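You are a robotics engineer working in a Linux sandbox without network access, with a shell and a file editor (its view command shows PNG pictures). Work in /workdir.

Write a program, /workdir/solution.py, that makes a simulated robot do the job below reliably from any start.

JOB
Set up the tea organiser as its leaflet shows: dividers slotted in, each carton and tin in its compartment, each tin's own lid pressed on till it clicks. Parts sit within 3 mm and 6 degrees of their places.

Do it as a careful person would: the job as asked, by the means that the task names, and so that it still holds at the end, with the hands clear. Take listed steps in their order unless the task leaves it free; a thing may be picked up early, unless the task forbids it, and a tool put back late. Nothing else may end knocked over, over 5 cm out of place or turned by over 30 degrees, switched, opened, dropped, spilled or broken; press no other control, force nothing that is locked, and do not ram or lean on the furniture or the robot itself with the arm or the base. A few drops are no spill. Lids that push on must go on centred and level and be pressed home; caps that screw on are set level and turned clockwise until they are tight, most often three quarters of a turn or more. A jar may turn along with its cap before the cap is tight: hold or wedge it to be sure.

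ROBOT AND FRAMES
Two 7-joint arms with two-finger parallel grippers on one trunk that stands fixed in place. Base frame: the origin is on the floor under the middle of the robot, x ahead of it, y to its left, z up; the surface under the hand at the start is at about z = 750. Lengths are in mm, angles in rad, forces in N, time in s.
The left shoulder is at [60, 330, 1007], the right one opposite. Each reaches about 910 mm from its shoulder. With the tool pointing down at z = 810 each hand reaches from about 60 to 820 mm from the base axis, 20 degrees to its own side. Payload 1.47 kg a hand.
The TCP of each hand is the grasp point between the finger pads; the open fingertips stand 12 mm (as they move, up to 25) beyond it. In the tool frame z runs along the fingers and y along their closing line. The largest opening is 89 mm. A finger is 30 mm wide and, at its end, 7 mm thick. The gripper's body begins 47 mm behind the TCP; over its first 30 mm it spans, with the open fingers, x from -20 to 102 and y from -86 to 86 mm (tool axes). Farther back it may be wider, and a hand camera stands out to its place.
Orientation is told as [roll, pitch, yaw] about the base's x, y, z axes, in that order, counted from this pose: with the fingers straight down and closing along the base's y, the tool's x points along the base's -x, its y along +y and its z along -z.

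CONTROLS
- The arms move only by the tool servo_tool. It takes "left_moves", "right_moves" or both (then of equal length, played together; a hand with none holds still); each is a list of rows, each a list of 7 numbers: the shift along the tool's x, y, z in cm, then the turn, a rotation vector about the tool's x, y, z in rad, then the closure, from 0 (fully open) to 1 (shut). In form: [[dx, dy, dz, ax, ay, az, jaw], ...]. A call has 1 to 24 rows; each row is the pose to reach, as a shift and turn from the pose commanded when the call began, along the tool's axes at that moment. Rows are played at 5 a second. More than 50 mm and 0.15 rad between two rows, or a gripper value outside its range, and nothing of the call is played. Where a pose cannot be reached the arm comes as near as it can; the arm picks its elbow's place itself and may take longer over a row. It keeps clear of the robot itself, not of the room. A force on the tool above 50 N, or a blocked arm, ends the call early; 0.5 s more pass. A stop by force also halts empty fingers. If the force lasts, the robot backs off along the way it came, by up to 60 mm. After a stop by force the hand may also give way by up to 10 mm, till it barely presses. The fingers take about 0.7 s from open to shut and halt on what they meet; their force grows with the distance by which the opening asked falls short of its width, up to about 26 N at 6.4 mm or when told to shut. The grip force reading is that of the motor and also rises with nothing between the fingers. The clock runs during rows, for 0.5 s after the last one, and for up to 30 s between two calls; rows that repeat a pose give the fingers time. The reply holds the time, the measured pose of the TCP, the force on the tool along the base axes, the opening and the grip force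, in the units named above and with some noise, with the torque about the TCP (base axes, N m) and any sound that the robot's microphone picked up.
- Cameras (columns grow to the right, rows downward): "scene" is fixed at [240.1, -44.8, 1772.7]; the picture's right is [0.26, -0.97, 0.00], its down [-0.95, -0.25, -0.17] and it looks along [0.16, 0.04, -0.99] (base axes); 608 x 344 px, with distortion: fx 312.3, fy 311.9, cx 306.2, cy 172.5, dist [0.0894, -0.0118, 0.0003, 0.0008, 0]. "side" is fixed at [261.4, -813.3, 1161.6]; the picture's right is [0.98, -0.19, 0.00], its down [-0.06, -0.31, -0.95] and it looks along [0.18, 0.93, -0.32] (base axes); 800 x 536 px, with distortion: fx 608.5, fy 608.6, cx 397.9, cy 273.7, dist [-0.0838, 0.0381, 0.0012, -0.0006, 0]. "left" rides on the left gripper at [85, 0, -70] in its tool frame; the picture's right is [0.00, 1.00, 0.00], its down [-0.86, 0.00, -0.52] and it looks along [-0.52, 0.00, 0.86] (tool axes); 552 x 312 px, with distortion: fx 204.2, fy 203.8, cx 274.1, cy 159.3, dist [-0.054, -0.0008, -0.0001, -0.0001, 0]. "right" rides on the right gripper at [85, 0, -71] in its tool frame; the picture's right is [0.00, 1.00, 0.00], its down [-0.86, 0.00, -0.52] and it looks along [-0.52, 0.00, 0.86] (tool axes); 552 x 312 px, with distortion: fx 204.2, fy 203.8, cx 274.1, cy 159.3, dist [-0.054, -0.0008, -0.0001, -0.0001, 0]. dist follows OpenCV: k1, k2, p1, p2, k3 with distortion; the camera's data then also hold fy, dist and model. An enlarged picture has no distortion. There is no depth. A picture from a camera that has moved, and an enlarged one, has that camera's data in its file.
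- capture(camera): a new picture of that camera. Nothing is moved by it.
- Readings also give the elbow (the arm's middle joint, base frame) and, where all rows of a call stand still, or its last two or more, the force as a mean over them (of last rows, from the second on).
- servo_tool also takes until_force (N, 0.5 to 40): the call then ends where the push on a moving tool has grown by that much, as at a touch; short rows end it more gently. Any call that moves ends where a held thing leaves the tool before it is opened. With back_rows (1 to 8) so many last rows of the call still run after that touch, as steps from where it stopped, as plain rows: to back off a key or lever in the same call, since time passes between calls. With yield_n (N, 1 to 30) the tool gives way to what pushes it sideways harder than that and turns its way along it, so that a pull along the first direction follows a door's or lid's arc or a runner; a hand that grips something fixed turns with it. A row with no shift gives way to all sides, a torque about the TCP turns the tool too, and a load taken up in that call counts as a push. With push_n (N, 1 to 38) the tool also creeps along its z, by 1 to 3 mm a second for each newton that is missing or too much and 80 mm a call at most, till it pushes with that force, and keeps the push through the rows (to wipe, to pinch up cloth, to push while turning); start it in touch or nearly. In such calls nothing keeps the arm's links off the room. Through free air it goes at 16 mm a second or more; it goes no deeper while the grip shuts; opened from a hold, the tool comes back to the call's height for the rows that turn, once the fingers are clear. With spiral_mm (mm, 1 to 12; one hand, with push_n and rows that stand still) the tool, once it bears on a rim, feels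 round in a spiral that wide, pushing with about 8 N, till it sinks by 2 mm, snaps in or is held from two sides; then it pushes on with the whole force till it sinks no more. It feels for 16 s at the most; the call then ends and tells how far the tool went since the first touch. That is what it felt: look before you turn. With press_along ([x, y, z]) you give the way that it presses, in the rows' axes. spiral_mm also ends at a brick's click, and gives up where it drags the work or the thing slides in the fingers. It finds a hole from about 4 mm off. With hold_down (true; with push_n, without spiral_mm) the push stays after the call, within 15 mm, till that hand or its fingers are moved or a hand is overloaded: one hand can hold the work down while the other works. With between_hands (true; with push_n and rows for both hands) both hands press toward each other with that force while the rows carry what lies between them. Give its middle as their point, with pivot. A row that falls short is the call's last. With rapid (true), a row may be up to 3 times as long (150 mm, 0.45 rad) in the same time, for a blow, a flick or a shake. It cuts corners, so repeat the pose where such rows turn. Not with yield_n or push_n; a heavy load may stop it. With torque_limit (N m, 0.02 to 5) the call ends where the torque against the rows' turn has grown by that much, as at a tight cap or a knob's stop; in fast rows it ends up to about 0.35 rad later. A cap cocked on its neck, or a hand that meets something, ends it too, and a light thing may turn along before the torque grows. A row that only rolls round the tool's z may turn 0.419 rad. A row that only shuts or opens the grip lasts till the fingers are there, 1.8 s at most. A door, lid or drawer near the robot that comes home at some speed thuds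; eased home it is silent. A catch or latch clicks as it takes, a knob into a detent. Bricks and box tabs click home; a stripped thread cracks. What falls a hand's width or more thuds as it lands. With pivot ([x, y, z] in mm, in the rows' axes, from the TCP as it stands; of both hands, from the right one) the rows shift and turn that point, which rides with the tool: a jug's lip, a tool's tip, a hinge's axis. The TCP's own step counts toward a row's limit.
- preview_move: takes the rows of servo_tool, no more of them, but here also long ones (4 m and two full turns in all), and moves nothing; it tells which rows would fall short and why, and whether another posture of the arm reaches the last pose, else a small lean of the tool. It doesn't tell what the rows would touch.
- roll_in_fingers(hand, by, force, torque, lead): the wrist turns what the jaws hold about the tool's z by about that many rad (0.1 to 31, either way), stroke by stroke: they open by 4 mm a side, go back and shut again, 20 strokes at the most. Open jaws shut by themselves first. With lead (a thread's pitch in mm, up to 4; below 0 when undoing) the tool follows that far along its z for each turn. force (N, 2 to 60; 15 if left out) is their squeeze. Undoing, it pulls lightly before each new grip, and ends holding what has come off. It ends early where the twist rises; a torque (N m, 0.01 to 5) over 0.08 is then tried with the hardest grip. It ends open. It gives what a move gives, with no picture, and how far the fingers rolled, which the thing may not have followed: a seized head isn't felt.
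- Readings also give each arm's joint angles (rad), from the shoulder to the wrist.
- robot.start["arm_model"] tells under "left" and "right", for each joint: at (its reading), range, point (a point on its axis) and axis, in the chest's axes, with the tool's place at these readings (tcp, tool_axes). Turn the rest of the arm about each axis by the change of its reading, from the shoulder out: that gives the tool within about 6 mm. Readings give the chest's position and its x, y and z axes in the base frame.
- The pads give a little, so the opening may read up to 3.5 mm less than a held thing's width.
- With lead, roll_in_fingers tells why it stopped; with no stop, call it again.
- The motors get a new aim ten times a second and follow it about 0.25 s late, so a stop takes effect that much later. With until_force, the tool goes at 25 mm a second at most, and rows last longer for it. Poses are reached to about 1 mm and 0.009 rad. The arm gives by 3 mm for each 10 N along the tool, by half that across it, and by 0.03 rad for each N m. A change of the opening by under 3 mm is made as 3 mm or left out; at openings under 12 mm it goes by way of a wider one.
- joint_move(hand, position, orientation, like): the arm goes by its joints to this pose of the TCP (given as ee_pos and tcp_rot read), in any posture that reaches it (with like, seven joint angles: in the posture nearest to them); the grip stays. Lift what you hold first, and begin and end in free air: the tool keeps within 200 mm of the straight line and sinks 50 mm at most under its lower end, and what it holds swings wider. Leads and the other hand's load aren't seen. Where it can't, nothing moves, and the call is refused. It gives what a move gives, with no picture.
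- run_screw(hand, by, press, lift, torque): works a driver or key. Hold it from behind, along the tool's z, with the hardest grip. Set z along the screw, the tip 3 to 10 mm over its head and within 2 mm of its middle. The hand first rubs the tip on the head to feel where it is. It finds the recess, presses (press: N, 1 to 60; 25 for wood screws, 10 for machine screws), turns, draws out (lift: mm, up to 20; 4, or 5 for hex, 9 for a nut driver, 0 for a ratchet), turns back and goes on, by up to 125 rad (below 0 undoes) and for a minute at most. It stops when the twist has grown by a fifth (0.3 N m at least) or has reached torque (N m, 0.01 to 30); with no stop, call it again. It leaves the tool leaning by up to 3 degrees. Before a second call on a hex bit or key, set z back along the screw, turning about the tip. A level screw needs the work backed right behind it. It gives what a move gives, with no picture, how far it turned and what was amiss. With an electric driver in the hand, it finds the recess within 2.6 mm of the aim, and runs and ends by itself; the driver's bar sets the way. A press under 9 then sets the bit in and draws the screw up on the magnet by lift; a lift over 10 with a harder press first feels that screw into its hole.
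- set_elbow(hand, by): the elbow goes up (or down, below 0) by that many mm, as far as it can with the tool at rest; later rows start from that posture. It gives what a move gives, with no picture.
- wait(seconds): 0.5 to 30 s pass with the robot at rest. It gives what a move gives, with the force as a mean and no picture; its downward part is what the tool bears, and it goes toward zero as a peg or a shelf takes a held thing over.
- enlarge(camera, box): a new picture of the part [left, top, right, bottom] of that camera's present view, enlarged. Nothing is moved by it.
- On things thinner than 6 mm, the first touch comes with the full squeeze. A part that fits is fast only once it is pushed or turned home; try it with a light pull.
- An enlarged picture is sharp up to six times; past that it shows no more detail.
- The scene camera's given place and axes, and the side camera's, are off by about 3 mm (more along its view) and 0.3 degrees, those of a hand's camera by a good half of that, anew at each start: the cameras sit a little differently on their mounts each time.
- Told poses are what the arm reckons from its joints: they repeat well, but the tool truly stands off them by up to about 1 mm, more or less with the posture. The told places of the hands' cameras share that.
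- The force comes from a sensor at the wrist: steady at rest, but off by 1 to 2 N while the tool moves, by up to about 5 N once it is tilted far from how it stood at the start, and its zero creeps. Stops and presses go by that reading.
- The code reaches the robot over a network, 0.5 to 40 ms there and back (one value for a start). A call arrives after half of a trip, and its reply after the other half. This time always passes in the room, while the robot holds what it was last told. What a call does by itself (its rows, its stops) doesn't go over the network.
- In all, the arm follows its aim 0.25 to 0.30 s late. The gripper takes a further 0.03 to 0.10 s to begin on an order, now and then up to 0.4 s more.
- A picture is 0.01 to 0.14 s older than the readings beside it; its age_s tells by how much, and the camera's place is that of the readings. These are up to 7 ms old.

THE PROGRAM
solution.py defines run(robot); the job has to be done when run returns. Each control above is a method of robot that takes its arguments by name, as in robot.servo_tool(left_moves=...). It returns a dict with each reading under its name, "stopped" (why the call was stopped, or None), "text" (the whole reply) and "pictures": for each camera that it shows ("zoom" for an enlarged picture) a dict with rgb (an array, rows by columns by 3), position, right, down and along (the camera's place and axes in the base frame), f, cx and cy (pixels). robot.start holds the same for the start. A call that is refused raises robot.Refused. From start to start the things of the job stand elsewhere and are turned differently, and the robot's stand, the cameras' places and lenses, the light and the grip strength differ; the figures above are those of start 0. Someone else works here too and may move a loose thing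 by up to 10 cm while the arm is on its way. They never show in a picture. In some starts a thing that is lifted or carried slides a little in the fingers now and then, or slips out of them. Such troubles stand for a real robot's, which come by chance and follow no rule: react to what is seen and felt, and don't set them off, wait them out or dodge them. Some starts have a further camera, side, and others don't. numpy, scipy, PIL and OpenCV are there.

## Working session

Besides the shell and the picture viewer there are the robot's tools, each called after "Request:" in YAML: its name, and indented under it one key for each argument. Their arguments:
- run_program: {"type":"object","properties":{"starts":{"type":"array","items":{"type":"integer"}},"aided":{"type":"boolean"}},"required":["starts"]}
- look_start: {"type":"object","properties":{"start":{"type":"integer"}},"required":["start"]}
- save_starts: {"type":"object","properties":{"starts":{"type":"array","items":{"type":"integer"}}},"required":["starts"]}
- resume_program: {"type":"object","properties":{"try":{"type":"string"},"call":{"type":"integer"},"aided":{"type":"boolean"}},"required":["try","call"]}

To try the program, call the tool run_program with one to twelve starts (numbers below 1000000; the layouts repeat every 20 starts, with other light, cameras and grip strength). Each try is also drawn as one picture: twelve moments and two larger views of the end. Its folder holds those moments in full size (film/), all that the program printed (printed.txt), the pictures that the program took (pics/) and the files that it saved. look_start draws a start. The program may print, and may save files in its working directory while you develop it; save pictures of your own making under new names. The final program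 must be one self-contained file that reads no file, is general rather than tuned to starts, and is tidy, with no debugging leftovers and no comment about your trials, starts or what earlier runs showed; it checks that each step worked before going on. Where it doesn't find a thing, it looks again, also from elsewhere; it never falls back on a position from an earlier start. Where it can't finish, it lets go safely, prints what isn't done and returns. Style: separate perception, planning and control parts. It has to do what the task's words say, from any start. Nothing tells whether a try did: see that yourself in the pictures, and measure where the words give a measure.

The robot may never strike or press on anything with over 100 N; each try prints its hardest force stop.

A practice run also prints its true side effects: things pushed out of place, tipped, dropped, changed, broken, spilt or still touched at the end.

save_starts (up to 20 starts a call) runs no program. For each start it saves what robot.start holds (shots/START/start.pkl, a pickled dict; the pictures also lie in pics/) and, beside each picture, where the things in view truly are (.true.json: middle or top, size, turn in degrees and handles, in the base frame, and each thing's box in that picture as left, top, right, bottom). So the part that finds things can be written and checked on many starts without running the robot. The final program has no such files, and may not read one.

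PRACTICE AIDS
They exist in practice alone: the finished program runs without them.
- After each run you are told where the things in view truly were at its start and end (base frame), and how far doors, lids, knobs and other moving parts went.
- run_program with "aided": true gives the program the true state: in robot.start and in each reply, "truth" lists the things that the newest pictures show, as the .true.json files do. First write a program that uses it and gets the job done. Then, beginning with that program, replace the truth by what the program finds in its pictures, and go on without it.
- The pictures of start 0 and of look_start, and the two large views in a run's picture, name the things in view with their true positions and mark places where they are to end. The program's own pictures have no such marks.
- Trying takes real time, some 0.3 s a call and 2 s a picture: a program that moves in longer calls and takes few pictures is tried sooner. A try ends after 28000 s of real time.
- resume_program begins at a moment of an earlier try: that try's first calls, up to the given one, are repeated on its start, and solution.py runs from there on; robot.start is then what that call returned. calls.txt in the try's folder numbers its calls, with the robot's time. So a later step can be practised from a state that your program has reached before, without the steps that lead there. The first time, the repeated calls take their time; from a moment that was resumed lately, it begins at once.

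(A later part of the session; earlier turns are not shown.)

```bash
cd /workdir && cat src/f_*.py
```

```text
from e_control import *
# ======================================================================================
# The job
# ======================================================================================

MOVES_PER_PART = 24
HOVER = {'divider': RIM - FLOOR + 3.0, 'carton': RIM - FLOOR + 10.0, 'tin': RIM - FLOOR + 10.0,
         'lid': TRANSIT - TABLE - FLOOR - LID_SEAT}       # how high over its seat a part is lined up


def around(part, margin):
    return part.pose @ part.shape.corners(margin)


class Job:
    def __init__(self, robot):
        self.robot, self.scene = robot, Scene()
        self.hands = [Hand(robot, 'right'), Hand(robot, 'left')]
        self.arms = [hand.arm for hand in self.hands]
        self.plan = None          # by which the part in hand was taken
        self.tried = []           # the tool poses of grips on fallen parts
        self.moves = dict.fromkeys(self.scene.parts, 0)

    def hand_of(self, arm):
        return self.hands[self.arms.index(arm)]

    def other(self, hand):
        return self.hands[1 - self.hands.index(hand)]

    def hand_for(self, arm):
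        """The hand of that arm, once the other one is out of its way."""
        hand = self.hand_of(arm)
        self.other(hand).park()
        return hand

    def hand_near(self, point):
        """The hand that holds a part, else the one that is best placed to look at the point."""
        def effort(hand):
            return np.linalg.norm(point - hand.arm.shoulder) + 150 * hand.parked - 1000 * bool(hand.part)

        return self.hand_for(min(self.hands, key=effort).arm)

    # ---- The first look at the table ----------------------------------------------------

    def overview(self):
        """Views of the whole table, by camera: from the scene's, and from two places for each hand."""
        for hand in self.hands:
            hand.park()
        whole = View(self.robot.start['pictures']['scene'])
        box = frame_around(whole, whole.project(grid((210, 760), (-360, 330), [TABLE + 30]).reshape(-1, 3)))
        views = {None: [View(self.robot.enlarge(camera='scene', box=box)['pictures']['zoom'])]}
        for hand in self.hands:
            side, views[hand] = hand.arm.side, []
            self.hand_for(hand.arm)
            for pose in (tool_pose(470, 270 * side, 1060, -side * np.pi / 2), tool_pose(275, 110 * side, 1060, 0)):
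                hand.travel(pose)
                views[hand].append(hand.look())
        for hand, taken in views.items():
            for view in taken:
                view.table_tone = view.measure_table_tone()
            if hand:
                hand.table_tone = taken[-1].table_tone
        return views

    def calibrate(self, hand):
        """Looks at the organiser from its four sides, which corrects the camera's mounting."""
        organiser = self.scene.organiser
        self.hand_for(hand.arm)
        yaws = organiser.pose.yaw + np.arange(4) * np.pi / 2
        poses = [hand.arm.nearest_pose(tool_pose(*organiser.pose.p[:2], TABLE + 175, yaw) @ (40, 0, 0), yaw)
                 for yaw in yaws]
        views = []
        for pose in sorted(poses, key=hand.arm.spin, reverse=hand.arm.spin(hand.aim) > 0):
            hand.travel(pose)
            hand.move(pose)
            views.append(hand.look(around(organiser, 4)))
        correction, fit = calibrate(organiser.shape, organiser.pose, views, ())
        if fit.support < 0.8:
            raise Setback('the organiser is not where it was seen')
        hand.correction, organiser.pose = correction, fit.pose.levelled(TABLE)
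        return views

    def hunt(self, part, views):
        """Searches the views for a part, and adds views from all over the table till it shows."""
        lookouts = [(arm, np.array([x, y * arm.side, TABLE])) for x, y in ((640, 150), (380, 260)) for arm in self.arms]
        while not self.scene.find(part, views):
            if not lookouts:
                raise Setback(f'the {part.name} was not found')
            arm, point = lookouts.pop(0)
            views += self.look_around(self.hand_for(arm), point)

    def survey(self):
        """Finds all parts and whatever else stands on the table."""
        scene = self.scene
        for part in scene.parts:
            part.pose = None
        taken = self.overview()
        views = sum(taken.values(), [])
        scene.find_table(views)
        self.hunt(scene.organiser, views)
        close_views = []
        for hand in self.hands[::-1]:
            close_views += self.calibrate(hand)
            for view in taken[hand]:
                view.camera = view.told.nudged(hand.correction)
        align(taken[None][0], scene.organiser)
        for part in sorted(scene.of_kind('stand', 'lid', 'tin', 'carton'), key=lambda part: part.colour == 'white'):
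            self.hunt(part, views)
        scene.find_dividers(views)
        if not scene.find_front(views + close_views):
            raise Setback('the name plate was not found')
        scene.map_clutter(views)

    # ---- Keeping track of the parts -----------------------------------------------------

    @staticmethod
    def look_around(hand, point, half_width=150):
        """Views of the table around the point, from three sides."""
        frame = point * (1, 1, 0) + grid(*[(-half_width, half_width)] * 2, [TABLE + 30]).reshape(-1, 3)
        if not hand.part:
            hand.rise(HIGH)
            hand.set_opening(FULL_OPENING)
        views = []
        for spin in np.array([2.1, 0.0, -2.1]) * np.sign(hand.arm.spin(hand.aim) or 1):
            hand.travel(hand.arm.lookout(point, spin))
            views.append(hand.look(frame))
        return views

    def look_for(self, part):
        """Finds a part that has been moved or has fallen: near its last place, else on the whole table."""
        point = part.pose @ part.shape.middle
        views = self.look_around(self.hand_near(point), point)
        if not self.scene.refind(part, views, point[:2] + [[-130], [130]]):
            if not self.scene.refind(part, views + sum(self.overview().values(), []), WORK_AREA):
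                raise Setback('it is nowhere to be seen')
            raise Setback('it is far from where it was')
        part.doubted = False

    def watch(self, hand, part):
        """Takes a close look at a part, which has to be about where it is expected."""
        expected, view = around(part, 0), hand.look(around(part, 10))
        if not self.scene.sight(part, [view]) or np.linalg.norm(around(part, 0) - expected, axis=1).max() > 6:
            part.doubted = True
            raise Setback('it is not where it was seen')
        return view

    def read_tin(self, hand, tin):
        """Looks at the tin's wall from one side after another till an end of its label shows."""
        views = []
        while not tin.label_read:
            views.append(self.watch(hand, tin))
            yaw, certain = read_label(tin.pose, views, self.scene.solids(tin))
            tin.pose, tin.label_read = Pose.level(*tin.pose.p, yaw), certain or len(views) > 4
            if not tin.label_read:
                rays = [(view.camera.p - tin.pose.p)[:2] for view in views]
                sides = [hand.arm.nearest_pose(tin.pose.p, yaw + np.pi / 2 + end * LABEL_SPAN) for end in (-1, 1)]
                hand.travel(min(sides, key=lambda pose: max(pose.R[:2, 0] @ ray for ray in rays)))

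    def inspect(self, parts):
        """Looks at the organiser from all round, and at each of the parts in it."""
        organiser = self.scene.organiser
        views = self.look_around(self.hand_near(organiser.pose.p), organiser.pose.p, 110)
        if not self.scene.sight(organiser, views):
            self.look_for(organiser)
        for part in parts:
            hidden = part.closed if part.kind == 'tin' else part.kind == 'divider' != parts[-1].kind
            if not hidden:
                part.doubted = not self.scene.sight(part, views)

    # ---- Taking an upright part to its place --------------------------------------------

    def take(self, hand, part, plan):
        hand.grasp(part, part.pose, plan)
        self.plan, part.pose, part.holder = plan, None, None

    def let_go(self, hand):
        """Opens the hand and lifts it clear.  Where its part has come to rest has yet to be seen."""
        part = hand.part
        part.pose, part.doubted = hand.release(self.plan.width), True
        hand.rise(hand.safe_height(hand.aim))

    @staticmethod
    def measure_load(hand):
        """Finds the held part in the fingers."""
        shape, held = hand.part.shape, hand.pose @ hand.load
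        if shape.kind == 'divider':
            frames = [hand.pose @ grid(xs, (-y, y), (5, 9)).reshape(-1, 3) for xs, y in (((-100, -30), 8), ((60, 100), 12))]
        else:
            frames = [held @ shape.corners(8)]
        if shape.kind == 'carton':
            shape = squeezed(shape, hand.load.R[1], hand.width)
        fit = locate_held(shape, held, hand.pose, [hand.look(frame, at_load=True) for frame in frames])
        if fit.support > 0.5:
            hand.load = hand.pose.inverse() @ fit.pose

    def seat_pose(self, hand):
        """The pose of the tool with its part in the seat."""
        return hand.part.home.pose @ self.plan.seat @ hand.load.inverse()

    def sighted_seat_pose(self, hand):
        """The same, after a new look at the part's home."""
        home = hand.part.home
        if not self.scene.sight(home, [hand.look(around(home, 5))]):
            self.look_for(home)
            raise Setback(f'the {home.name} is not where it was seen')
        return self.seat_pose(hand)

    def put(self, hand):
        """Carries the held part home, lines it up by eye and lowers it till it rests in its seat."""
        kind, above = hand.part.kind, UP * HOVER[hand.part.kind]
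        hand.carry(self.seat_pose(hand).shifted(above), self.scene)
        self.measure_load(hand)
        goal = self.sighted_seat_pose(hand).shifted(above)
        if hand.pose.p[2] > goal.p[2] + 8:
            hand.steer(lambda: hand.pose.twist_to(goal.at_height(hand.pose.p[2])), 1.0)
            if hand.lower(goal.p[2]):
                raise Setback('it met something on the way down')
            self.measure_load(hand)
        hand.steer(lambda: hand.pose.twist_to(self.sighted_seat_pose(hand).shifted(above)),
                   {'divider': 0.25, 'lid': 0.45}.get(kind, 0.7), hand.part.shape.size[0] / 2)
        seated = self.seat_pose(hand).p[2]
        if kind == 'divider':
            hand.sink(seated)
        elif not hand.lower(seated + 10, 10 if kind == 'lid' else None):
            hand.lower(seated - 8, 6, 3.0)
        if hand.pose.p[2] > seated + (2 if kind == 'divider' else 4):
            raise Setback('it does not go in')

    def press(self, hand, lid):
        """Presses on the lid's middle with shut fingers, harder and harder till it clicks."""
        top, clicks = lid.pose.p[2] + lid.shape.size[2] + fingertip(0), hand.clicks
        hand.rise(top + 12)
        hand.set_opening(0)
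        hand.move(tool_pose(*lid.pose.p[:2], top + 12, hand.aim.yaw))
        hand.lower(top - 8, 10, 3.0)
        for force in (26, 33, 40):
            hand.push(force)
            if hand.clicks > clicks:
                self.scene.close(lid)
                return

    def bring_home(self, part, plan):
        hand = self.hand_for(plan.arm)
        hand.travel(part.pose @ plan.grip)
        if part.kind == 'tin' and not part.label_read:
            return self.read_tin(hand, part)
        self.watch(hand, part)
        hand.set_opening(plan.opening)
        hand.lower((part.pose @ plan.grip).p[2] + GRIP_DEPTH[part.kind] + 10)
        self.watch(hand, part)
        self.take(hand, part, plan)
        try:
            self.put(hand)
        except Setback:
            if not hand.holding or (part.home.kind == 'tin' and not part.home.done):
                raise
            self.put(hand)
        hand.release(plan.width)
        part.pose, part.holder, part.doubted = part.home.pose @ plan.seat, part.home, True
        if part.kind == 'lid' and not part.closed:
            self.press(hand, part)
        hand.rise(HIGH)
        part.doubted = not self.scene.sight(part, [hand.look(around(part, 8))])

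    # ---- Standing up a part that has fallen ---------------------------------------------

    def rescue(self, part):
        """Takes a part however it lies."""
        plan = plan_rescue(self.scene, part, self.arms, self.tried)
        part.doubted = True
        if plan is None:
            raise Setback('the fingers cannot get at it')
        hand, goal = self.hand_for(plan.arm), part.pose @ plan.grip
        self.tried.append(goal)
        start = goal.backed(45)
        hand.travel(start)
        hand.set_opening(plan.opening)
        if hand.lower(start.p[2]):
            raise Setback('the hand met something on the way down')
        self.take(hand, part, plan)

    def hand_over(self, giver):
        """Passes the held part to the other hand, which grips it from the part's top."""
        part, taker = giver.part, self.other(giver)
        plan, offers = plan_handover(part.shape, self.plan, taker.arm)
        giver.rise(giver.safe_height(giver.aim))
        taker.set_opening(plan.opening)
        for offer in offers:
            waiting = [(offer @ grip).backed(90) for grip in (plan.grip, self.plan.grip)]
            if giver.swing_to(waiting[1]) and taker.swing_to(waiting[0]):
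                break
        else:
            raise Setback('the hands cannot meet')
        giver.move(offer @ self.plan.grip)
        taker.move((offer @ plan.grip).backed(40))
        try:
            taker.grasp(part, giver.pose @ giver.load, plan)
            giver.release(self.plan.width, APPROACH_GAP)
            self.plan = plan
        finally:
            empty, end = (taker, waiting[0]) if giver.part else (giver, waiting[1])
            empty.move(end)
            empty.park()
        taker.travel(taker.arm.pose_at(MEETING, taker.arm.spin(taker.aim)))

    def set_down(self, hand):
        """Stands the held part on a free spot of the table."""
        goal = plan_set_down(self.scene, hand.part.shape, self.plan, hand.pose)
        if goal is None:
            raise Setback('there is no room to set it down')
        hand.carry(goal, self.scene)
        if not hand.lower(goal.p[2] + 12):
            hand.lower(goal.p[2] - 6, 8, 5.0)
        self.let_go(hand)

    # ---- The order of work --------------------------------------------------------------

    def next_move(self, part):
        """Does what the part needs next."""
        hand = next((hand for hand in self.hands if hand.part), None)
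        if hand and not hand.holding:
            self.let_go(hand)
        elif hand:
            self.set_down(hand) if stands_up(self.plan.grip, self.plan.width) else self.hand_over(hand)
        elif part.doubted:
            self.look_for(part)
        else:
            plan = plan_move(self.scene, part, self.arms) if part.upright else None
            self.bring_home(part, plan) if plan else self.rescue(part)

    def finish(self, parts):
        """Works on the parts in their order till all are done."""
        trouble = 'it does not stay in its place'
        while not all(part.done for part in parts):
            part = next(part for part in parts if not part.done)
            self.moves[part] += 1
            if self.moves[part] > MOVES_PER_PART:
                raise Setback(f'{part.name}: {trouble}')
            try:
                self.next_move(part)
            except Setback as setback:
                trouble = setback

    def work(self):
        try:
            self.survey()
        except Setback:
            self.survey()
        parts = []
        for step in self.scene.steps:
            parts += step
            while not all(part.done for part in parts):
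                self.finish(parts)
                self.inspect(parts)

    def stand_back(self):
        """Puts down whatever is still held, and takes the hands out of the way."""
        for hand in sorted(self.hands, key=lambda hand: hand.part is None):
            with suppress(Setback):
                if hand.holding and stands_up(self.plan.grip, self.plan.width):
                    self.set_down(hand)
            with suppress(Setback):
                if hand.holding:
                    hand.lower(TABLE)
            with suppress(Setback):
                if hand.part:
                    self.let_go(hand)
                hand.park()


def run(robot):
    job = Job(robot)
    try:
        job.work()
    except Setback as setback:
        left = [part.name for step in job.scene.steps for part in step if not part.done]
        print(f'Stopped ({setback}). Not done: {", ".join(left) or "the last check"}.')
    job.stand_back()
```

```bash
cd /workdir && sed -n 1,380p src/c_*.py
```

```text
from b_models import *
# ======================================================================================
# Perception
# ======================================================================================

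WORK_AREA = np.array([(170.0, -440.0), (820.0, 420.0)])
STANDING = np.array([30, 30, 1.0, 0.002, 0.002, 0.5])     # how far a fit may stray from its guess
HELD = np.array([3, 3, 3, 0.02, 0.02, 0.02])
HELD_FAST = np.array([3, 3, 1, 1e-4, 1e-4, 0.02])
HELD_EDGE_ON = np.array([3, 1, 0.01, 1e-4, 1e-4, 0.02])
ANY_WAY = np.array([8, 8, 8, 0.2, 0.2, 0.2])
FAR = 2000.0
TABLE_TINT = np.array([0.09, -0.26])                      # log of red/green and blue/green


def ramp(value, low, high):
    return np.clip((value - low) / (high - low), 0, 1)


def colour_match(colour, tone):
    """From 0 to 1, how well tones (redness, blueness, lightness against the table's) fit a colour."""
    red, blue, light = np.moveaxis(tone, -1, 0)
    neutral = ramp(abs(red + 0.04), 0.13, 0.09) * ramp(abs(blue - 0.15), 0.23, 0.17)
    dark = ramp(light - 2.2 * blue, -0.95, -1.15)
    warmth = red + 0.5 * blue                              # the same for a wood in light and in shade
    rules = {
        'red': lambda: ramp(red, 0.3, 0.42) * ramp(blue, -0.3, -0.2),
        'green': lambda: ramp(red, -0.15, -0.25) * ramp(blue, -0.02, -0.12),
        'blue': lambda: ramp(blue, 0.34, 0.42) * ramp(red, -0.1, -0.17),
        'yellow': lambda: ramp(blue, -0.35, -0.5) * ramp(abs(red - 0.12), 0.22, 0.14),
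        'white': lambda: neutral * (1 - dark) * ramp(blue, 0.06, 0.11),
        'black': lambda: neutral * dark,
        'metal': lambda: neutral * ramp(blue, 0.06, 0.11),
        'walnut': lambda: ramp(abs(warmth - 0.2), 0.115, 0.085) * ramp(abs(blue + 0.12), 0.38, 0.3),
        'pine': lambda: ramp(abs(warmth - 0.072), 0.055, 0.032) * ramp(abs(blue + 0.14), 0.28, 0.2),
        'table': lambda: ramp(np.hypot(red, blue * 0.7), 0.11, 0.07) * ramp(light, -0.9, -0.7),
        'mat': lambda: ramp(np.hypot(red + 0.3, blue - 0.1), 0.14, 0.09) * ramp(light, -0.9, -0.7),
    }
    return rules[colour]()


class View:
    """One picture with its camera.  Blockers are bodies in front of the scene, such as the hand."""

    def __init__(self, picture, told=None, correction=np.zeros(6), blockers=(), table_tone=None):
        axes = np.column_stack([picture['right'], picture['down'], picture['along']])
        self.told = told or Pose(picture['position'], Rotation.from_matrix(axes).as_matrix())
        self.camera = self.told.nudged(correction)
        self.focal = np.array([picture['f'], picture.get('fy', picture['f'])])
        self.centre = np.array([picture['cx'], picture['cy']])
        self.radial = np.asarray(picture.get('dist', (0.0, 0.0)))[:2]
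        self.rgb = np.asarray(picture['rgb'], np.float32)
        self.size = np.array(self.rgb.shape[1::-1])
        self.blockers = list(blockers)
        self.table_tone = table_tone
        self._cache = {}

    def project(self, points, camera=None):
        camera = camera or self.camera
        local = (points - camera.p) @ camera.R
        flat = local[..., :2] / np.maximum(local[..., 2:], 1e-3)
        r2 = np.minimum((flat ** 2).sum(axis=-1, keepdims=True), 4.0)
        return self.centre + self.focal * flat * (1 + self.radial[0] * r2 + self.radial[1] * r2 ** 2)

    def pixels_per_mm(self, point):
        return self.focal[0] / max(30.0, (point - self.camera.p) @ self.camera.R[:, 2])

    def contains(self, pixels, margin=2):
        return ((pixels >= margin) & (pixels <= self.size - 1 - margin)).all(axis=-1)

    def sees(self, points, solids=()):
        seen = self.contains(self.project(points), 4)
        for solid in (*self.blockers, *solids):
            seen[seen] = solid.entry(self.camera.p, points[seen]) > 1
        return seen

    @staticmethod
    def sample(image, pixels):
        table = pixels.reshape(len(pixels), -1, 2).astype(np.float32)
        values = cv2.remap(image, table, None, cv2.INTER_LINEAR, borderMode=cv2.BORDER_REPLICATE)
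        return values.reshape(pixels.shape[:-1] + image.shape[2:])

    def cached(self, key, make):
        if key not in self._cache:
            self._cache[key] = make()
        return self._cache[key]

    def raw_tone(self):
        red, green, blue = np.log(cv2.GaussianBlur(self.rgb, (0, 0), 0.8) + 2).transpose(2, 0, 1)
        return np.dstack([red - green, blue - green, np.maximum(np.maximum(red, blue), green)])

    def measure_table_tone(self):
        """The commonest table-like tone of the work area, which takes out the camera's cast."""
        spots = grid(np.arange(280, 680, 6.0), np.arange(-230, 280, 6.0), [TABLE]).reshape(-1, 3)
        tones = self.sample(self.raw_tone(), self.project(spots[self.sees(spots)]))
        tones = tones[tones[:, 2] > np.percentile(tones[:, 2], 45)]
        tint = TABLE_TINT
        for radius in (0.16, 0.1, 0.06, 0.05):
            gaps = np.linalg.norm(tones[:, :2] - tint, axis=1)
            near = tones[gaps <= max(radius, gaps.min())]
            tint = np.median(near[:, :2], axis=0)
        return np.array([*tint, np.median(near[:, 2]) - max(tint[0], 0)], np.float32)

    def mask(self, colour):
        tone = self.cached('tone', lambda: self.cached('raw', self.raw_tone) - self.table_tone)
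        return self.cached(colour, lambda: colour_match(colour, tone).astype(np.float32))

    def surface(self, part):
        """Which pixels look like the part."""
        mask = self.mask(part.colour)
        return np.maximum(mask, self.mask('metal')) if part.kind == 'tin' else mask

    def depth(self, solids):
        """For each pixel, the depth of the nearest of the solids, or FAR."""
        coarse = grid(np.arange(0, self.size[1] + 3, 3.0), np.arange(0, self.size[0] + 3, 3.0))
        bent = flat = (coarse[..., ::-1] - self.centre) / self.focal
        for _ in range(5):
            r2 = (flat ** 2).sum(axis=-1, keepdims=True)
            flat = bent / (1 + self.radial[0] * r2 + self.radial[1] * r2 ** 2)
        ends = self.camera @ (FAR * np.dstack([flat, np.ones(flat.shape[:2])]))
        depth = (FAR * first_hit(solids, self.camera.p, ends)).astype(np.float32)
        return depth.repeat(3, axis=0).repeat(3, axis=1)[1:self.size[1] + 1, 1:self.size[0] + 1]

    def silhouette(self, solids):
        return (self.depth(solids) < FAR).astype(np.float32)

    def clear(self, pixels):
        """Whether the pixels show the scene, being in the picture and not behind a blocker."""
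        blocked = self.cached('blocked', lambda: self.silhouette(self.blockers))
        return self.contains(pixels) & (self.sample(blocked, pixels) < 0.5)

    def edge_field(self, blur):
        """The direction of edges as a doubled angle, about equally strong for all clear edges."""
        def make():
            smooth = np.log(cv2.GaussianBlur(self.rgb, (0, 0), max(0.7, 0.6 * blur)) + 20)
            dy, dx = np.gradient(smooth, axis=(0, 1))
            xx, yy, xy = (dx * dx).sum(axis=2), (dy * dy).sum(axis=2), (dx * dy).sum(axis=2)
            floor = (0.07 / max(1.0, 0.6 * blur)) ** 2
            return cv2.GaussianBlur(np.dstack([xx - yy, 2 * xy]) / (xx + yy + floor)[..., None],
                                    (0, 0), 0.6 * blur)
        return self.cached(('edges', blur), make)


def frame_around(view, pixels):
    """The box of the view's picture to enlarge so that it shows the pixels."""
    low, high = np.maximum(pixels.min(axis=0), 0), np.minimum(pixels.max(axis=0), view.size)
    size = view.size * np.clip(((high - low) / view.size).max(), 1 / 6, 1.0)
    corner = np.clip((low + high - size) / 2, 0, view.size - size)
    return [int(v) for v in (*corner, *(corner + size))]


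# ---- Fitting a shape's edges to pictures ---------------------------------------------

@dataclass
class Fit:
    pose: Pose
    support: float            # the share of the edges in sight that the pictures bear out
    count: int                # how many edge samples were in sight


def visible_edges(view, shape, pose, solids):
    """The shape's edge samples in sight (own frame), their pixels and their normals in the picture."""
    eye = pose.inverse() @ view.camera.p
    edges = shape.outline(eye)
    own = [solid.placed(pose, -0.25) for solid in shape.solids]
    rays = edges[:, :3] - eye
    end_on = abs((rays * edges[:, 3:]).sum(axis=1)) > 0.98 * np.linalg.norm(rays, axis=1)
    edges = edges[view.sees(pose @ edges[:, :3], [*own, *solids]) & ~end_on]
    pixels = view.project(pose @ edges[:, :3])
    run = view.project(pose @ (edges[:, :3] + 0.5 * edges[:, 3:])) - pixels
    run /= np.linalg.norm(run, axis=1, keepdims=True) + 1e-9
    return edges[:, :3], pixels, np.c_[-run[:, 1], run[:, 0]]


def nearest_edges(view, pixels, normals, reach):
    """The offset along each normal to the likeliest edge within reach, and that edge's strength."""
    steps = np.arange(-np.ceil(reach) - 2, np.ceil(reach) + 2.1, 0.5)
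    runs = np.c_[normals[:, 1], -normals[:, 0]]
    taps = (pixels[:, None, None] + normals[:, None, None] * steps[:, None, None]
            + runs[:, None, None] * np.arange(-2, 2.1)[:, None])
    profile = view.sample(view.rgb, taps).mean(axis=2)
    slope = 2 * ndimage.gaussian_filter1d(profile, 1.3, axis=1, order=1, mode='nearest')
    slope = np.linalg.norm(slope, axis=2)
    strength = slope / (profile.mean(axis=2) + 30)
    peaks = (slope == ndimage.maximum_filter1d(slope, 3, axis=1)) & (abs(steps) <= reach + 0.25)
    merit = np.sqrt(strength) * peaks * np.exp(-0.5 * (steps / reach) ** 2)
    rows, best = np.arange(len(pixels)), np.clip(merit.argmax(axis=1), 1, len(steps) - 2)
    before, at, after = (slope[rows, best + k] for k in (-1, 0, 1))
    fraction = np.clip(0.5 * (before - after) / np.minimum(before - 2 * at + after, -1e-6), -1, 1)
    return steps[best] + 0.5 * fraction, (strength * peaks)[rows, best]


def edge_equations(view, shape, pose, solids, reach_mm):
    """Weighted linear equations for twists of the part and of the camera, and which edges agree."""
    points, pixels, normals = visible_edges(view, shape, pose, solids)
    if len(points) == 0:
        return np.zeros((0, 12)), np.zeros(0), np.zeros(0, bool)
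    scale = view.pixels_per_mm(pose @ shape.middle)
    reach = max(1.5, reach_mm * scale)
    offsets, strength = nearest_edges(view, pixels, normals, reach)
    columns = []
    for k, twist in enumerate(np.tile(np.diag([0.01] * 3 + [1e-4] * 3), (2, 1))):
        moved = (view.project(pose.nudged(twist) @ points) if k < 6
                 else view.project(pose @ points, view.camera.nudged(twist)))
        columns.append(((moved - pixels) * normals).sum(axis=1) / twist.max())
    weights = np.sqrt(ramp(strength, 0.015, 0.08) / (1 + (offsets / (0.35 * reach)) ** 2))
    agreeing = (strength > 0.025) & (abs(offsets) < max(1.0, 0.5 * scale))
    return np.column_stack(columns) * weights[:, None], offsets * weights, agreeing


def refine(shape, guess, views, solids=(), freedom=STANDING, reaches=(2.5, 1.5, 1.0, 0.6, 0.6)):
    """Moves the guess until the shape's edges lie on the pictures' edges."""
    pose = guess
    prior = np.kron(np.eye(2), turn(-UP * guess.yaw) @ guess.R) / freedom[:, None]
    for reach in reaches:
        found = [edge_equations(view, shape, pose, solids, reach) for view in views]
        slopes, offsets, agreeing = (np.concatenate(column) for column in zip(*found))
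        system = np.vstack([slopes[:, :6], prior])
        wanted = np.r_[offsets, -prior @ guess.twist_to(pose)]
        pose = pose.nudged(np.linalg.lstsq(system, wanted, rcond=None)[0])
    return Fit(pose, agreeing.mean() if len(agreeing) else 0.0, len(agreeing))


def best_of(shape, poses, shifts, views, solids, step):
    """Of the poses, each tried at every shift, the one whose edges best meet those in the pictures."""
    best_score, best = -np.inf, poses[0]
    for pose in poses:
        scores, count = np.zeros(len(shifts)), 20
        for view in views:
            points, _, normals = visible_edges(view, shape, pose, solids)
            if len(points) == 0:
                continue
            blur = 2.0 ** np.round(np.log2(np.clip(0.7 * step * view.pixels_per_mm(pose.p), 1, 8)))
            doubled = np.c_[normals[:, 0] ** 2 - normals[:, 1] ** 2, 2 * normals.prod(axis=1)]
            pixels = view.project(pose @ points + shifts[:, None])
            scores += (view.sample(view.edge_field(blur), pixels) * doubled).sum(axis=(1, 2))
            count += len(points)
        if scores.max() / count > best_score:
            best_score, best = scores.max() / count, pose.shifted(shifts[scores.argmax()])
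    return best


def locate(shape, guess, views, solids=(), reach=8.0, swing=0.05, freedom=STANDING):
    """Finds a part that stands within reach (mm) and swing (rad) of the guess."""
    step = max(1.5, reach / 6)
    span = np.arange(-np.ceil(reach / step), np.ceil(reach / step) + 0.5) * step
    turns = int(np.ceil(swing * shape.size[0] / 2 / step)) if shape.symmetry else 0
    poses = [Pose(guess.p, turn(UP * angle) @ guess.R)
             for angle in np.linspace(-swing, swing, 2 * turns + 1) * bool(turns)]
    start = best_of(shape, poses, grid(span, span, [0.0]).reshape(-1, 3), views, solids, step)
    fits = [refine(shape, pose, views, solids, freedom) for pose in (guess, start)]
    return max(fits, key=lambda fit: fit.support)


def divider_end(shape, pose, view):
    """How far beyond its expected place the end of a divider's top lies, the end next to the camera."""
    length, _, height = shape.size
    side = np.sign((pose.inverse() @ view.camera.p)[0])
    beyond = np.arange(-15, 15, 0.1)
    strip = grid(side * (length / 2 + beyond), np.linspace(-1.5, 1.5, 13), [height])[:, :, 0]
    profile = np.log(view.sample(view.rgb, view.project(pose @ strip)).mean(axis=1) + 30)
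    change = np.linalg.norm(ndimage.gaussian_filter1d(profile, 5, axis=0, order=1), axis=1)
    peaks = np.flatnonzero((change == ndimage.maximum_filter1d(change, 9))
                           & (change > max(0.01, 0.33 * change.max())))
    return side * beyond[peaks[0]] if len(peaks) else 0.0


def locate_held(shape, guess, tool, views):
    """Finds a part in the fingers, where it may have slid along the pads or swung between them."""
    if shape.kind == 'divider':
        start = guess @ Pose((divider_end(shape, guess, views[-1]), 0, 0))
        return refine(shape, start, views, freedom=HELD_EDGE_ON, reaches=(1.0, 0.6, 0.4, 0.4))
    kept = refine(shape, guess, views, freedom=HELD_FAST)
    if kept.support > 0.92:
        return kept
    sideways, load = np.outer(np.arange(-6, 6.1, 0.75), tool.R[:, 0]), tool.inverse() @ guess
    fits = []
    for drop in np.arange(-3, 19, 3.0):
        poses = [tool.nudged([0, 0, drop, 0, swing, 0]) @ load for swing in np.arange(-4, 5) * 0.035]
        start = best_of(shape, poses, sideways, views, (), 1.0)
        fits.append(refine(shape, start, views, freedom=HELD))
    slid = max(fits, key=lambda fit: fit.support)
    return slid if slid.support > kept.support + 0.05 else kept


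def calibrate(shape, pose, views, solids):
    """The error of a hand camera's told mounting, from views of one part with the wrist turned."""
    freedom = np.array([30, 30, 0.05, 0.002, 0.002, 0.5, 1.0, 1.0, 1.5, 0.002, 0.002, 0.002])
    guess, correction = pose, np.zeros(6)
    sightings = [locate(shape, pose, [view], solids).pose for view in views]
    for reach in (1.5, 1.0, 1.0, 0.6, 0.6):
        system = [np.diag(1 / freedom)]
        wanted = [-np.r_[guess.twist_to(pose), correction] / freedom]
        for view, seen in zip(views, sightings or [pose] * len(views)):
            slopes, offsets, _ = edge_equations(view, shape, seen, solids, reach)
            system.append(slopes)
            wanted.append(offsets + slopes[:, :6] @ pose.twist_to(seen))
        step = np.linalg.lstsq(np.vstack(system), np.concatenate(wanted), rcond=None)[0]
        pose, correction, sightings = pose.nudged(step[:6]), correction + step[6:], None
        for view in views:
            view.camera = view.told.nudged(correction)
    return correction, refine(shape, pose, views, solids, reaches=(0.6,))


def align(view, part):
    """Shifts a fixed camera's told place so that its picture shows the part where it is."""
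    fit = locate(part.shape, part.pose, [view], reach=12.0, freedom=STANDING * (1, 1, 0.01, 1, 1, 1))
    view.camera = view.camera.shifted(part.pose.p - fit.pose.p)


# ---- Searching the table ---------------------------------------------------------------

def plan_view(views, images, covers, xs, ys, z):
    """What the views' images show, on average, at a level plane.  What is covered is left out."""
    spots = grid(xs, ys, [z])[:, :, 0]
    total, count = np.zeros(spots.shape[:2]), np.zeros(spots.shape[:2])
    for view, image, cover in zip(views, images, covers):
        pixels = view.project(spots)
        clear = view.clear(pixels) & (view.sample(cover, pixels) < 0.5)
        total += view.sample(image, pixels) * clear
        count += clear
    return (total / np.maximum(count, 1)).astype(np.float32)


def footprint_kernel(shape, yaw, cell):
    """A filter that answers to the shape's footprint with a clear margin around it."""
    half = np.array(shape.size[:2]) / 2
    span = np.arange(-(np.hypot(*half) + 14) // cell, (np.hypot(*half) + 14) // cell + 2)
    span = (span - span.mean()) * cell
    local = grid(span, span) @ turn(UP * yaw)[:2, :2]
    outside = (abs(local) - half).max(axis=2) if shape.symmetry else np.linalg.norm(local, axis=2) - half[0]
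    core, margin = outside < -2, (outside > 3) & (outside < 14)
    return (core / core.sum() - margin / margin.sum()).astype(np.float32)


def proposals(part, views, area, solids, table, count):
    """The likeliest poses of a part in the area: where its colour fills its form at every height."""
    shape, cell = part.shape, 4.0
    reach = np.hypot(*shape.size[:2]) / 2 + 14
    xs, ys = (np.arange(low - reach, high + reach, cell) for low, high in area.T)
    surfaces = [view.surface(part) for view in views]
    covers = [view.silhouette(solids) * (1 - surface) for view, surface in zip(views, surfaces)]
    levels = TABLE + shape.size[2] * np.array([0.1, 0.5, 0.95])
    filled = np.min([plan_view(views, surfaces, covers, xs, ys, z) for z in levels], axis=0)
    yaws = np.arange(0, shape.symmetry, 12 / shape.size[0]) if shape.symmetry else [0.0]
    scores = np.array([cv2.filter2D(filled, -1, footprint_kernel(shape, yaw, cell)) for yaw in yaws])
    score = scores.max(axis=0)
    if shape.kind == 'tin':
        wall = plan_view(views, [view.mask(part.colour) for view in views], covers, xs, ys, levels[0])
        score *= ramp(ndimage.uniform_filter(wall, 11), 0.0, 0.25)
    spots = grid(xs, ys)
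    score *= ((spots >= area[0]) & (spots <= area[1])).all(axis=2)
    feet = grid(xs, ys, [TABLE + 3])[:, :, 0]
    score *= table.distance(feet) < 45
    for solid in solids:
        score *= solid.distance(feet) > 15
    poses = []
    while len(poses) < count and score.max() > 0.1:
        i, j = np.unravel_index(score.argmax(), score.shape)
        poses.append(Pose.level(xs[i], ys[j], TABLE, yaws[scores[:, i, j].argmax()]))
        score[np.linalg.norm(spots - spots[i, j], axis=2) < 28] = 0
    return poses


def colour_share(part, pose, views, solids=()):
    """The share of the part's surface in sight that has its colour (of a tin: its wall's)."""
    length, width, height = part.shape.size
    if part.kind == 'tin':
        points = np.vstack([circle(26.0, z, 24) for z in (12, 20, 52, 55)])
        normals = points * (1, 1, 0) / 26.0
    else:
        inset = np.linspace(-0.3, 0.3, 5)
        points = grid(inset * length, inset * width, [height]).reshape(-1, 3)
        normals = np.tile(UP, (len(points), 1))
    points, normals = pose @ points, normals @ pose.R.T
    own = [solid.placed(pose, -0.25) for solid in part.shape.solids]
    matching, total = 0.0, 1e-6
    for view in views:
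        rays = view.camera.p - points
        facing = np.maximum((rays * normals).sum(axis=1), 0) / np.linalg.norm(rays, axis=1)
```

```bash
cd /workdir && sed -n 380,708p src/c_*.py
```

```text
        facing = np.maximum((rays * normals).sum(axis=1), 0) / np.linalg.norm(rays, axis=1)
        weights = facing ** 3 * view.sees(points, [*own, *solids])
        matching += weights @ view.sample(view.mask(part.colour), view.project(points))
        total += weights.sum()
    return matching / total


def search(part, views, area, solids, table):
    """The best fit of a part that stands on the table within the area, or None."""
    best, best_merit = None, 0.2
    for guess in proposals(part, views, area, solids, table, 8):
        fit = locate(part.shape, guess, views, solids, reach=14.0, swing=24 / part.shape.size[0])
        merit = fit.support * min(1.0, colour_share(part, fit.pose, views, solids) / 0.3)
        if merit > best_merit:
            best, best_merit = fit, merit
        if best_merit > 0.75:
            break
    return best


# ---- Searching for a part that may lie any way up, on anything ---------------------------

class Evidence:
    """What the views say about where a part lies among the known parts (the others)."""
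    CELL = 2.0

    def __init__(self, part, views, area, others, table):
        self.views, self.area = views, area
        solids = [solid for other in others for solid in other.solids()]
        self.depths = [view.depth([*solids, *view.blockers]) for view in views]
        self.votes = [self.vote(part, view, others) for view in views]
        self.corner = area[0] - 100
        spots = grid(*(np.arange(low, high + 100, self.CELL) for low, high in zip(self.corner, area[1])), [TABLE])
        self.heights = TABLE + 1e5 * (1 - first_hit(solids, spots.mean(axis=(0, 1, 2)) + UP * 1e5, spots[:, :, 0]))
        self.heights = ndimage.minimum_filter(self.heights, 2) - np.maximum(table.distance(spots[:, :, 0]) - 45, 0)
        length, width, height = part.shape.size
        self.spacing = np.sqrt((length * width + (length + width) * height) / 60)
        points, self.normals = part.shape.skin(self.spacing)
        self.points = points - part.shape.middle
        self.blur(self.spacing)

    @staticmethod
    def vote(part, view, others):
        """Per pixel: 1 for the part's colour, -1 for the table or a known part, between for all else."""
        explained = np.maximum(view.mask('table'), view.mask('mat'))
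        for other in others:
            explained = np.maximum(explained, view.silhouette(other.solids()) * view.surface(other))
        own = view.surface(part)
        return own + (1 - own) * (-0.1 - 0.9 * explained) - 0.9 * own * explained

    def blur(self, width):
        middle = np.array([*self.area.mean(axis=0), TABLE])
        self.blurred = [cv2.GaussianBlur(vote, (0, 0), max(0.5, width * view.pixels_per_mm(middle)))
                        for view, vote in zip(self.views, self.votes)]

    def votes_at(self, points):
        """For each view, its votes for the points; 0 for those that it does not show."""
        for view, vote, depth in zip(self.views, self.blurred, self.depths):
            pixels = view.project(points)
            shown = (points - view.camera.p) @ view.camera.R[:, 2] < view.sample(depth, pixels) + 3
            yield view, view.sample(vote, pixels) * (shown & view.contains(pixels))

    def gaps(self, points):
        """How high the points are over the table or the known part under them."""
        cells = np.round((points[..., :2] - self.corner) / self.CELL).astype(int)
        cells = np.clip(cells, 0, np.array(self.heights.shape) - 1)
        return points[..., 2] - self.heights[cells[..., 0], cells[..., 1]]

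    def merit(self, middles, axes):
        """For each pose: the votes over its outline's area, less for sinking in or floating."""
        points = middles[:, None] + self.points @ axes.transpose(0, 2, 1)
        total = 0.0
        for view, votes in self.votes_at(points):
            toward = (unit(view.camera.p - middles)[:, None] @ axes)[:, 0]
            total = total + (votes * np.maximum(toward @ self.normals.T, 0)).sum(axis=1)
        typical = len(self.views) * np.linalg.norm(self.normals, axis=1).sum() / 4
        gaps = self.gaps(points)
        return (total / typical - 0.15 * np.clip(-gaps - 1.5, 0, 10).mean(axis=1)
                - 0.02 * np.maximum(gaps.min(axis=1) - self.spacing / 2, 0))


def likely_poses(shape, evidence, count):
    """Poses that fit the evidence, found by scattering many and improving the best at random."""
    random = np.random.default_rng(0)
    spots = random.uniform((*evidence.area[0], TABLE), (*evidence.area[1], TABLE + 150), (400, 400, 3))
    backing = sum(votes for _, votes in evidence.votes_at(spots)) - 0.01 * abs(evidence.gaps(spots) - 20)
    middles = spots.reshape(-1, 3)[np.argsort(-backing.ravel())[:2000]].repeat(10, axis=0)
    stances = Rotation.create_group('O').as_matrix()[random.integers(24, size=len(middles))]
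    leans = random.normal(size=middles.shape) * (0.4, 0.4, 0) * random.integers(2, size=(len(middles), 1))
    axes = turn(leans) @ turn(np.outer(random.uniform(0, 2 * np.pi, len(middles)), UP)) @ stances
    merits = np.concatenate([evidence.merit(*batch) for batch in zip(np.split(middles, 10), np.split(axes, 10))])
    radius = np.linalg.norm(shape.size) / 2
    for step, keep in ((10.0, 160), (6.0, 100), (3.5, 50), (2.0, 25), (1.0, 12)):
        kept = distinct(shape, middles, axes, merits, keep, 2 * step + 4)
        middles, axes, rows = middles[kept], axes[kept], np.arange(len(kept))
        evidence.blur(max(step / 2, evidence.spacing / 5))
        for _ in range(8):
            moves = random.normal(size=(len(kept), 16, 6)) * step * random.random((len(kept), 16, 1))
            moves[:, 0] = 0
            middles = (middles[:, None] + moves[..., :3]).reshape(-1, 3)
            levers = np.sqrt(radius ** 2 - np.square(shape.size) / 4)
            axes = axes.repeat(16, axis=0) @ turn(moves[..., 3:].reshape(-1, 3) / levers)
            merits = evidence.merit(middles, axes)
            best = merits.reshape(-1, 16).argmax(axis=1) + 16 * rows
            middles, axes, merits = middles[best], axes[best], merits[best]
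    return [Pose(middles[k] - axes[k] @ shape.middle, axes[k])
            for k in distinct(shape, middles, axes, merits, count, 4.0)]


def distinct(shape, middles, axes, merits, count, gap):
    """The indices of the best poses that differ from each other by about the gap."""
    halves = np.array(shape.size) / 2
    spreads = (axes * halves) @ axes.transpose(0, 2, 1)
    features = np.c_[middles, spreads.reshape(-1, 9)]
    merits, kept = merits.copy(), []
    while len(kept) < count and np.isfinite(merits.max()):
        kept.append(merits.argmax())
        merits[np.linalg.norm(features - features[kept[-1]], axis=1) < gap] = -np.inf
    return kept


def right_way_up(shape, pose, views, solids):
    """The pose or its upside-down twin, by the marks that show; in doubt the more upright one."""
    def clarity(pose):
        first, second, normals = shape.marks.transpose(1, 0, 2)
        first, second, normals = pose @ first, pose @ second, normals @ pose.R.T
        contrast, total = 0.0, 0.5
        for view in views:
            weights = np.maximum((unit(view.camera.p - first) * normals).sum(axis=1), 0) ** 4
            weights *= view.sees(first, solids) & view.sees(second, solids)
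            colours = [np.log(view.sample(view.rgb, view.project(points)) + 20) for points in (first, second)]
            contrast += weights @ np.linalg.norm(colours[0] - colours[1], axis=1)
            total += weights.sum()
        return contrast / total + 0.1 * pose.R[2, 2]

    return max(pose, pose @ Pose(2 * shape.middle, np.diag([1, -1, -1])), key=clarity)


def settled(shape, pose):
    """The pose, made level if it nearly is, and set on the table if it nearly rests there."""
    axis = pose.R[:, abs(pose.R[2]).argmax()]
    lean = np.cross(axis * np.sign(axis[2]), UP)
    if np.linalg.norm(lean) < 0.06:
        axes = turn(lean) @ pose.R
        pose = Pose(pose @ shape.middle - axes @ shape.middle, axes)
    gap = (pose @ shape.edges[:, :3])[:, 2].min() - TABLE
    return pose.shifted(-UP * gap) if gap < 2.0 else pose


def search_any_way(part, views, area, others, table, guesses):
    """The pose of a part in the area, however it lies, or None."""
    shape, evidence = part.shape, Evidence(part, views, area, others, table)
    solids = [solid for other in others for solid in other.solids(-0.25)]
    best, best_merit = None, 0.05
    for pose in [*guesses, *likely_poses(shape, evidence, 5)]:
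        for reaches in ((5.0, 3.5, 2.5, 2.5), (2.5, 1.5, 1.0, 0.6, 0.6)):
            fit = refine(shape, right_way_up(shape, pose, views, solids), views, solids, ANY_WAY, reaches)
            pose = fit.pose
        merit = fit.support * evidence.merit((pose @ shape.middle)[None], pose.R[None])[0]
        if merit > best_merit:
            best, best_merit = settled(shape, pose), merit
    return best


# ---- Markings ----------------------------------------------------------------------------

def patch_contrast(view, patch, surround, solids):
    """How much each column of points in the patch differs in hue from its column in the surround."""
    points = np.concatenate([patch, surround], axis=1)
    seen = view.sees(points.reshape(-1, 3), solids).reshape(points.shape[:2]).all(axis=1)
    tones = view.sample(view.cached('raw', view.raw_tone), view.project(points))[..., :2]
    inside, outside = np.split(tones, [patch.shape[1]], axis=1)
    return np.linalg.norm(inside.mean(axis=1) - outside.mean(axis=1), axis=1), seen


def plate_contrast(pose, views, solids):
    """How clearly a name plate stands out on the organiser's front wall; 0 if none sees that wall."""
    patch = grid(np.arange(-20, 21, 4.0), [-70.8], [14, 21, 28]).reshape(1, -1, 3)
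    surround = grid([-70, -60, -50, 50, 60, 70], [-70.8], [14, 21, 28]).reshape(1, -1, 3)
    contrasts = [0.0]
    for view in views:
        ray = pose.inverse() @ view.camera.p - patch[0].mean(axis=0)
        contrast, seen = patch_contrast(view, pose @ patch, pose @ surround, solids)
        if seen[0] and -ray[1] > 0.15 * np.linalg.norm(ray):
            contrasts.append(contrast[0])
    return max(contrasts)


def read_label(pose, views, solids):
    """The likeliest yaw at which a tin's label is its front, and whether the views settle it."""
    count = 240
    outward = circle(1, 0, count)
    evidence = np.zeros(count)
    for view, bands in product(views, ([(26.5, 27.5), (19, 21)], [(44.5, 45.5), (51, 53)])):
        patch, surround = (pose.p + 26.0 * outward[:, None] + np.outer(levels, UP) for levels in bands)
        toward = (view.camera.p - pose.p) * (1, 1, 0)
        contrast, seen = patch_contrast(view, patch, surround, solids)
        facing = outward @ toward > 0.72 * np.linalg.norm(toward)
        evidence += (ramp(contrast, 0.08, 0.2) - 0.5) * (seen & facing)
    angles = np.arange(count) * 2 * np.pi / count
    scores = (abs(wrap(angles[:, None] - angles)) < LABEL_SPAN) @ evidence
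    middle = np.angle(np.exp(1j * angles[scores > scores.max() - 0.7]).sum())
    rivals = abs(wrap(angles - middle)) > 0.12
    return middle + np.pi / 2, scores.max() > scores[rivals].max() + 2.5


# ---- The scene ---------------------------------------------------------------------------

class Scene:
    """What is known of the table: the kit's parts, and the tops of whatever else stands about."""

    def __init__(self):
        self.organiser = Part('organiser', organiser_shape(), 'walnut')
        self.stand = Part('stand', stand_shape(), 'black')
        self.steps = leaflet_steps(self.organiser)
        self.parts = [self.organiser, self.stand, *(part for step in self.steps for part in step)]
        self.table = None         # the space over the table top, as a solid
        self.clutter = np.zeros((0, 3))

    def of_kind(self, *kinds):
        return [part for kind in kinds for part in self.parts if part.kind == kind]

    def known(self, *without):
        return [part for part in self.parts if part.pose and part not in without]

    def solids(self, *without):
        return [solid for part in self.known(*without) for solid in part.solids(-0.25)]

    def obstacles(self, *without):
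        return np.vstack([self.clutter, *(part.pose @ part.shape.points for part in self.known(*without))])

    def move(self, part, pose):
        """Gives the part a new pose, and so all that rests in it."""
        for rider in self.parts:
            if rider.holder is part:
                self.move(rider, pose @ (part.pose.inverse() @ rider.pose))
        part.pose = pose

    def close(self, lid):
        """Once a lid has clicked, it and its tin are one part, which is known by the lid."""
        tin = lid.home
        lid.closed = tin.closed = True
        lid.home = lid.holder = tin.home
        lid.place = tin.place @ lid.place

    def sight(self, part, views):
        """Looks for an upright part close to where it should be.  Returns whether it is there."""
        solids = self.solids(part)
        fit = locate(part.shape, part.pose, views, solids, 8.0, 16 / part.shape.size[0])
        coloured = part.kind not in ('lid', 'carton') or colour_share(part, fit.pose, views, solids) > 0.2
        if fit.support < 0.55 or fit.count < 20 or not coloured:
            return False
        if part.kind != 'divider' or part.holder is not part.home:      # else its grooves tell its place
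            self.move(part, fit.pose.levelled(part.pose.p[2]))
        return True

    def find(self, part, views, area=WORK_AREA):
        """Searches the area for a part that stands on the table."""
        riders = [other for other in self.parts if other.holder is part]
        fit = search(part, views, area, self.solids(part, *riders), self.table)
        if fit is None or fit.support < 0.5:
            return False
        yaw = fit.pose.yaw
        if part.pose and part.shape.symmetry:
            yaw = part.pose.yaw + wrap(yaw - part.pose.yaw, part.shape.symmetry)
        self.move(part, Pose.level(*fit.pose.p[:2], TABLE, yaw))
        return True

    def refind(self, part, views, area):
        """Finds a part that may have been moved, alone or with its holder, or that may have fallen."""
        if part.home is None:
            return self.sight(part, views) or self.find(part, views, area)
        base = part.holder and (part.holder.holder or part.holder)
        if base and self.refind(base, views, area) and self.sight(part, views):
            return True
        self.sight(self.organiser, views)
        guesses = [part.pose, part.home.pose @ part.place]
        pose = search_any_way(part, views, area, self.known(part), self.table, guesses)
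        if pose is None:
            return False
        part.pose, part.holder, part.label_read = pose, None, False
        if part.at_home(2.5 if part.kind == 'divider' else 7.0, 0.2):
            part.pose, part.holder = pose.levelled((part.home.pose @ part.place).p[2]), part.home
        return True

    def find_dividers(self, views):
        """Tells which of the stand's three slots holds the long divider."""
        long, *short = self.of_kind('divider')
        slots = [self.stand.pose @ Pose((0, k * STAND_PITCH, STAND_FLOOR)) for k in (-1, 0, 1)]
        slots.sort(key=lambda slot: np.linalg.norm(slot.p - self.organiser.pose.p))
        supports = [refine(long.shape, slot, views, self.solids(long, *short)).support for slot in slots]
        slots.insert(0, slots.pop(int(np.argmax(supports))))
        for divider, slot in zip([long, *short], slots):
            divider.pose, divider.holder = slot, self.stand

    def find_front(self, views):
        """Turns the organiser's frame so that its front is the wall with the name plate."""
        poses = [self.organiser.pose @ Pose.level(0, 0, 0, yaw) for yaw in (0, np.pi)]
        contrasts = [plate_contrast(pose, views, self.solids()) for pose in poses]
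        self.organiser.pose = poses[int(np.argmax(contrasts))]
        return max(contrasts) > max(0.12, 2 * min(contrasts))

    def find_table(self, views):
        """Outlines the table top, as far as it lies in the work area."""
        xs, ys = (np.arange(low - 60, high + 60, 5.0) for low, high in WORK_AREA.T)
        masks = [view.mask('table') for view in views]
        share = plan_view(views, masks, [0 * mask for mask in masks], xs, ys, TABLE)
        patches, _ = ndimage.label(ndimage.binary_opening(share > 0.65, iterations=2))
        sizes = np.bincount(patches.ravel())
        sides = ConvexHull(grid(xs, ys)[(patches > 0) & (sizes[patches] > 0.05 * sizes[1:].max())]).equations
        self.table = Solid(sides * (1, 1, 0), -sides[:, 2])

    def map_clutter(self, views):
        """Marks the space over the table through which hardly any view shows the table."""
        cell, layer = 5.0, 13.0
        voxels = grid(*(np.arange(low, high + 60, cell) for low, high in WORK_AREA.T),
                      TABLE + np.arange(0, 105, layer))
        bare, count = np.zeros((2, *voxels.shape[:3]))
        for view in views:
            pixels = view.project(voxels)
            known = view.silhouette([solid for part in self.known() for solid in part.solids(4.0)])
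            telling = view.clear(pixels) & (view.sample(known, pixels) < 0.5)
            bare += telling * view.sample(np.maximum(view.mask('table'), view.mask('mat')), pixels)
            count += telling
        filled = bare < 0.3 * count
        feet = ndimage.binary_opening(filled[:, :, 1] & (self.table.distance(voxels[:, :, 0]) < -15), iterations=2)
        filled &= ndimage.binary_dilation(feet, iterations=2)[..., None]
        filled = np.maximum.accumulate(filled[..., ::-1], axis=2)[..., ::-1]
        self.clutter = voxels[filled & ~ndimage.binary_erosion(filled)] + UP * layer / 2
```

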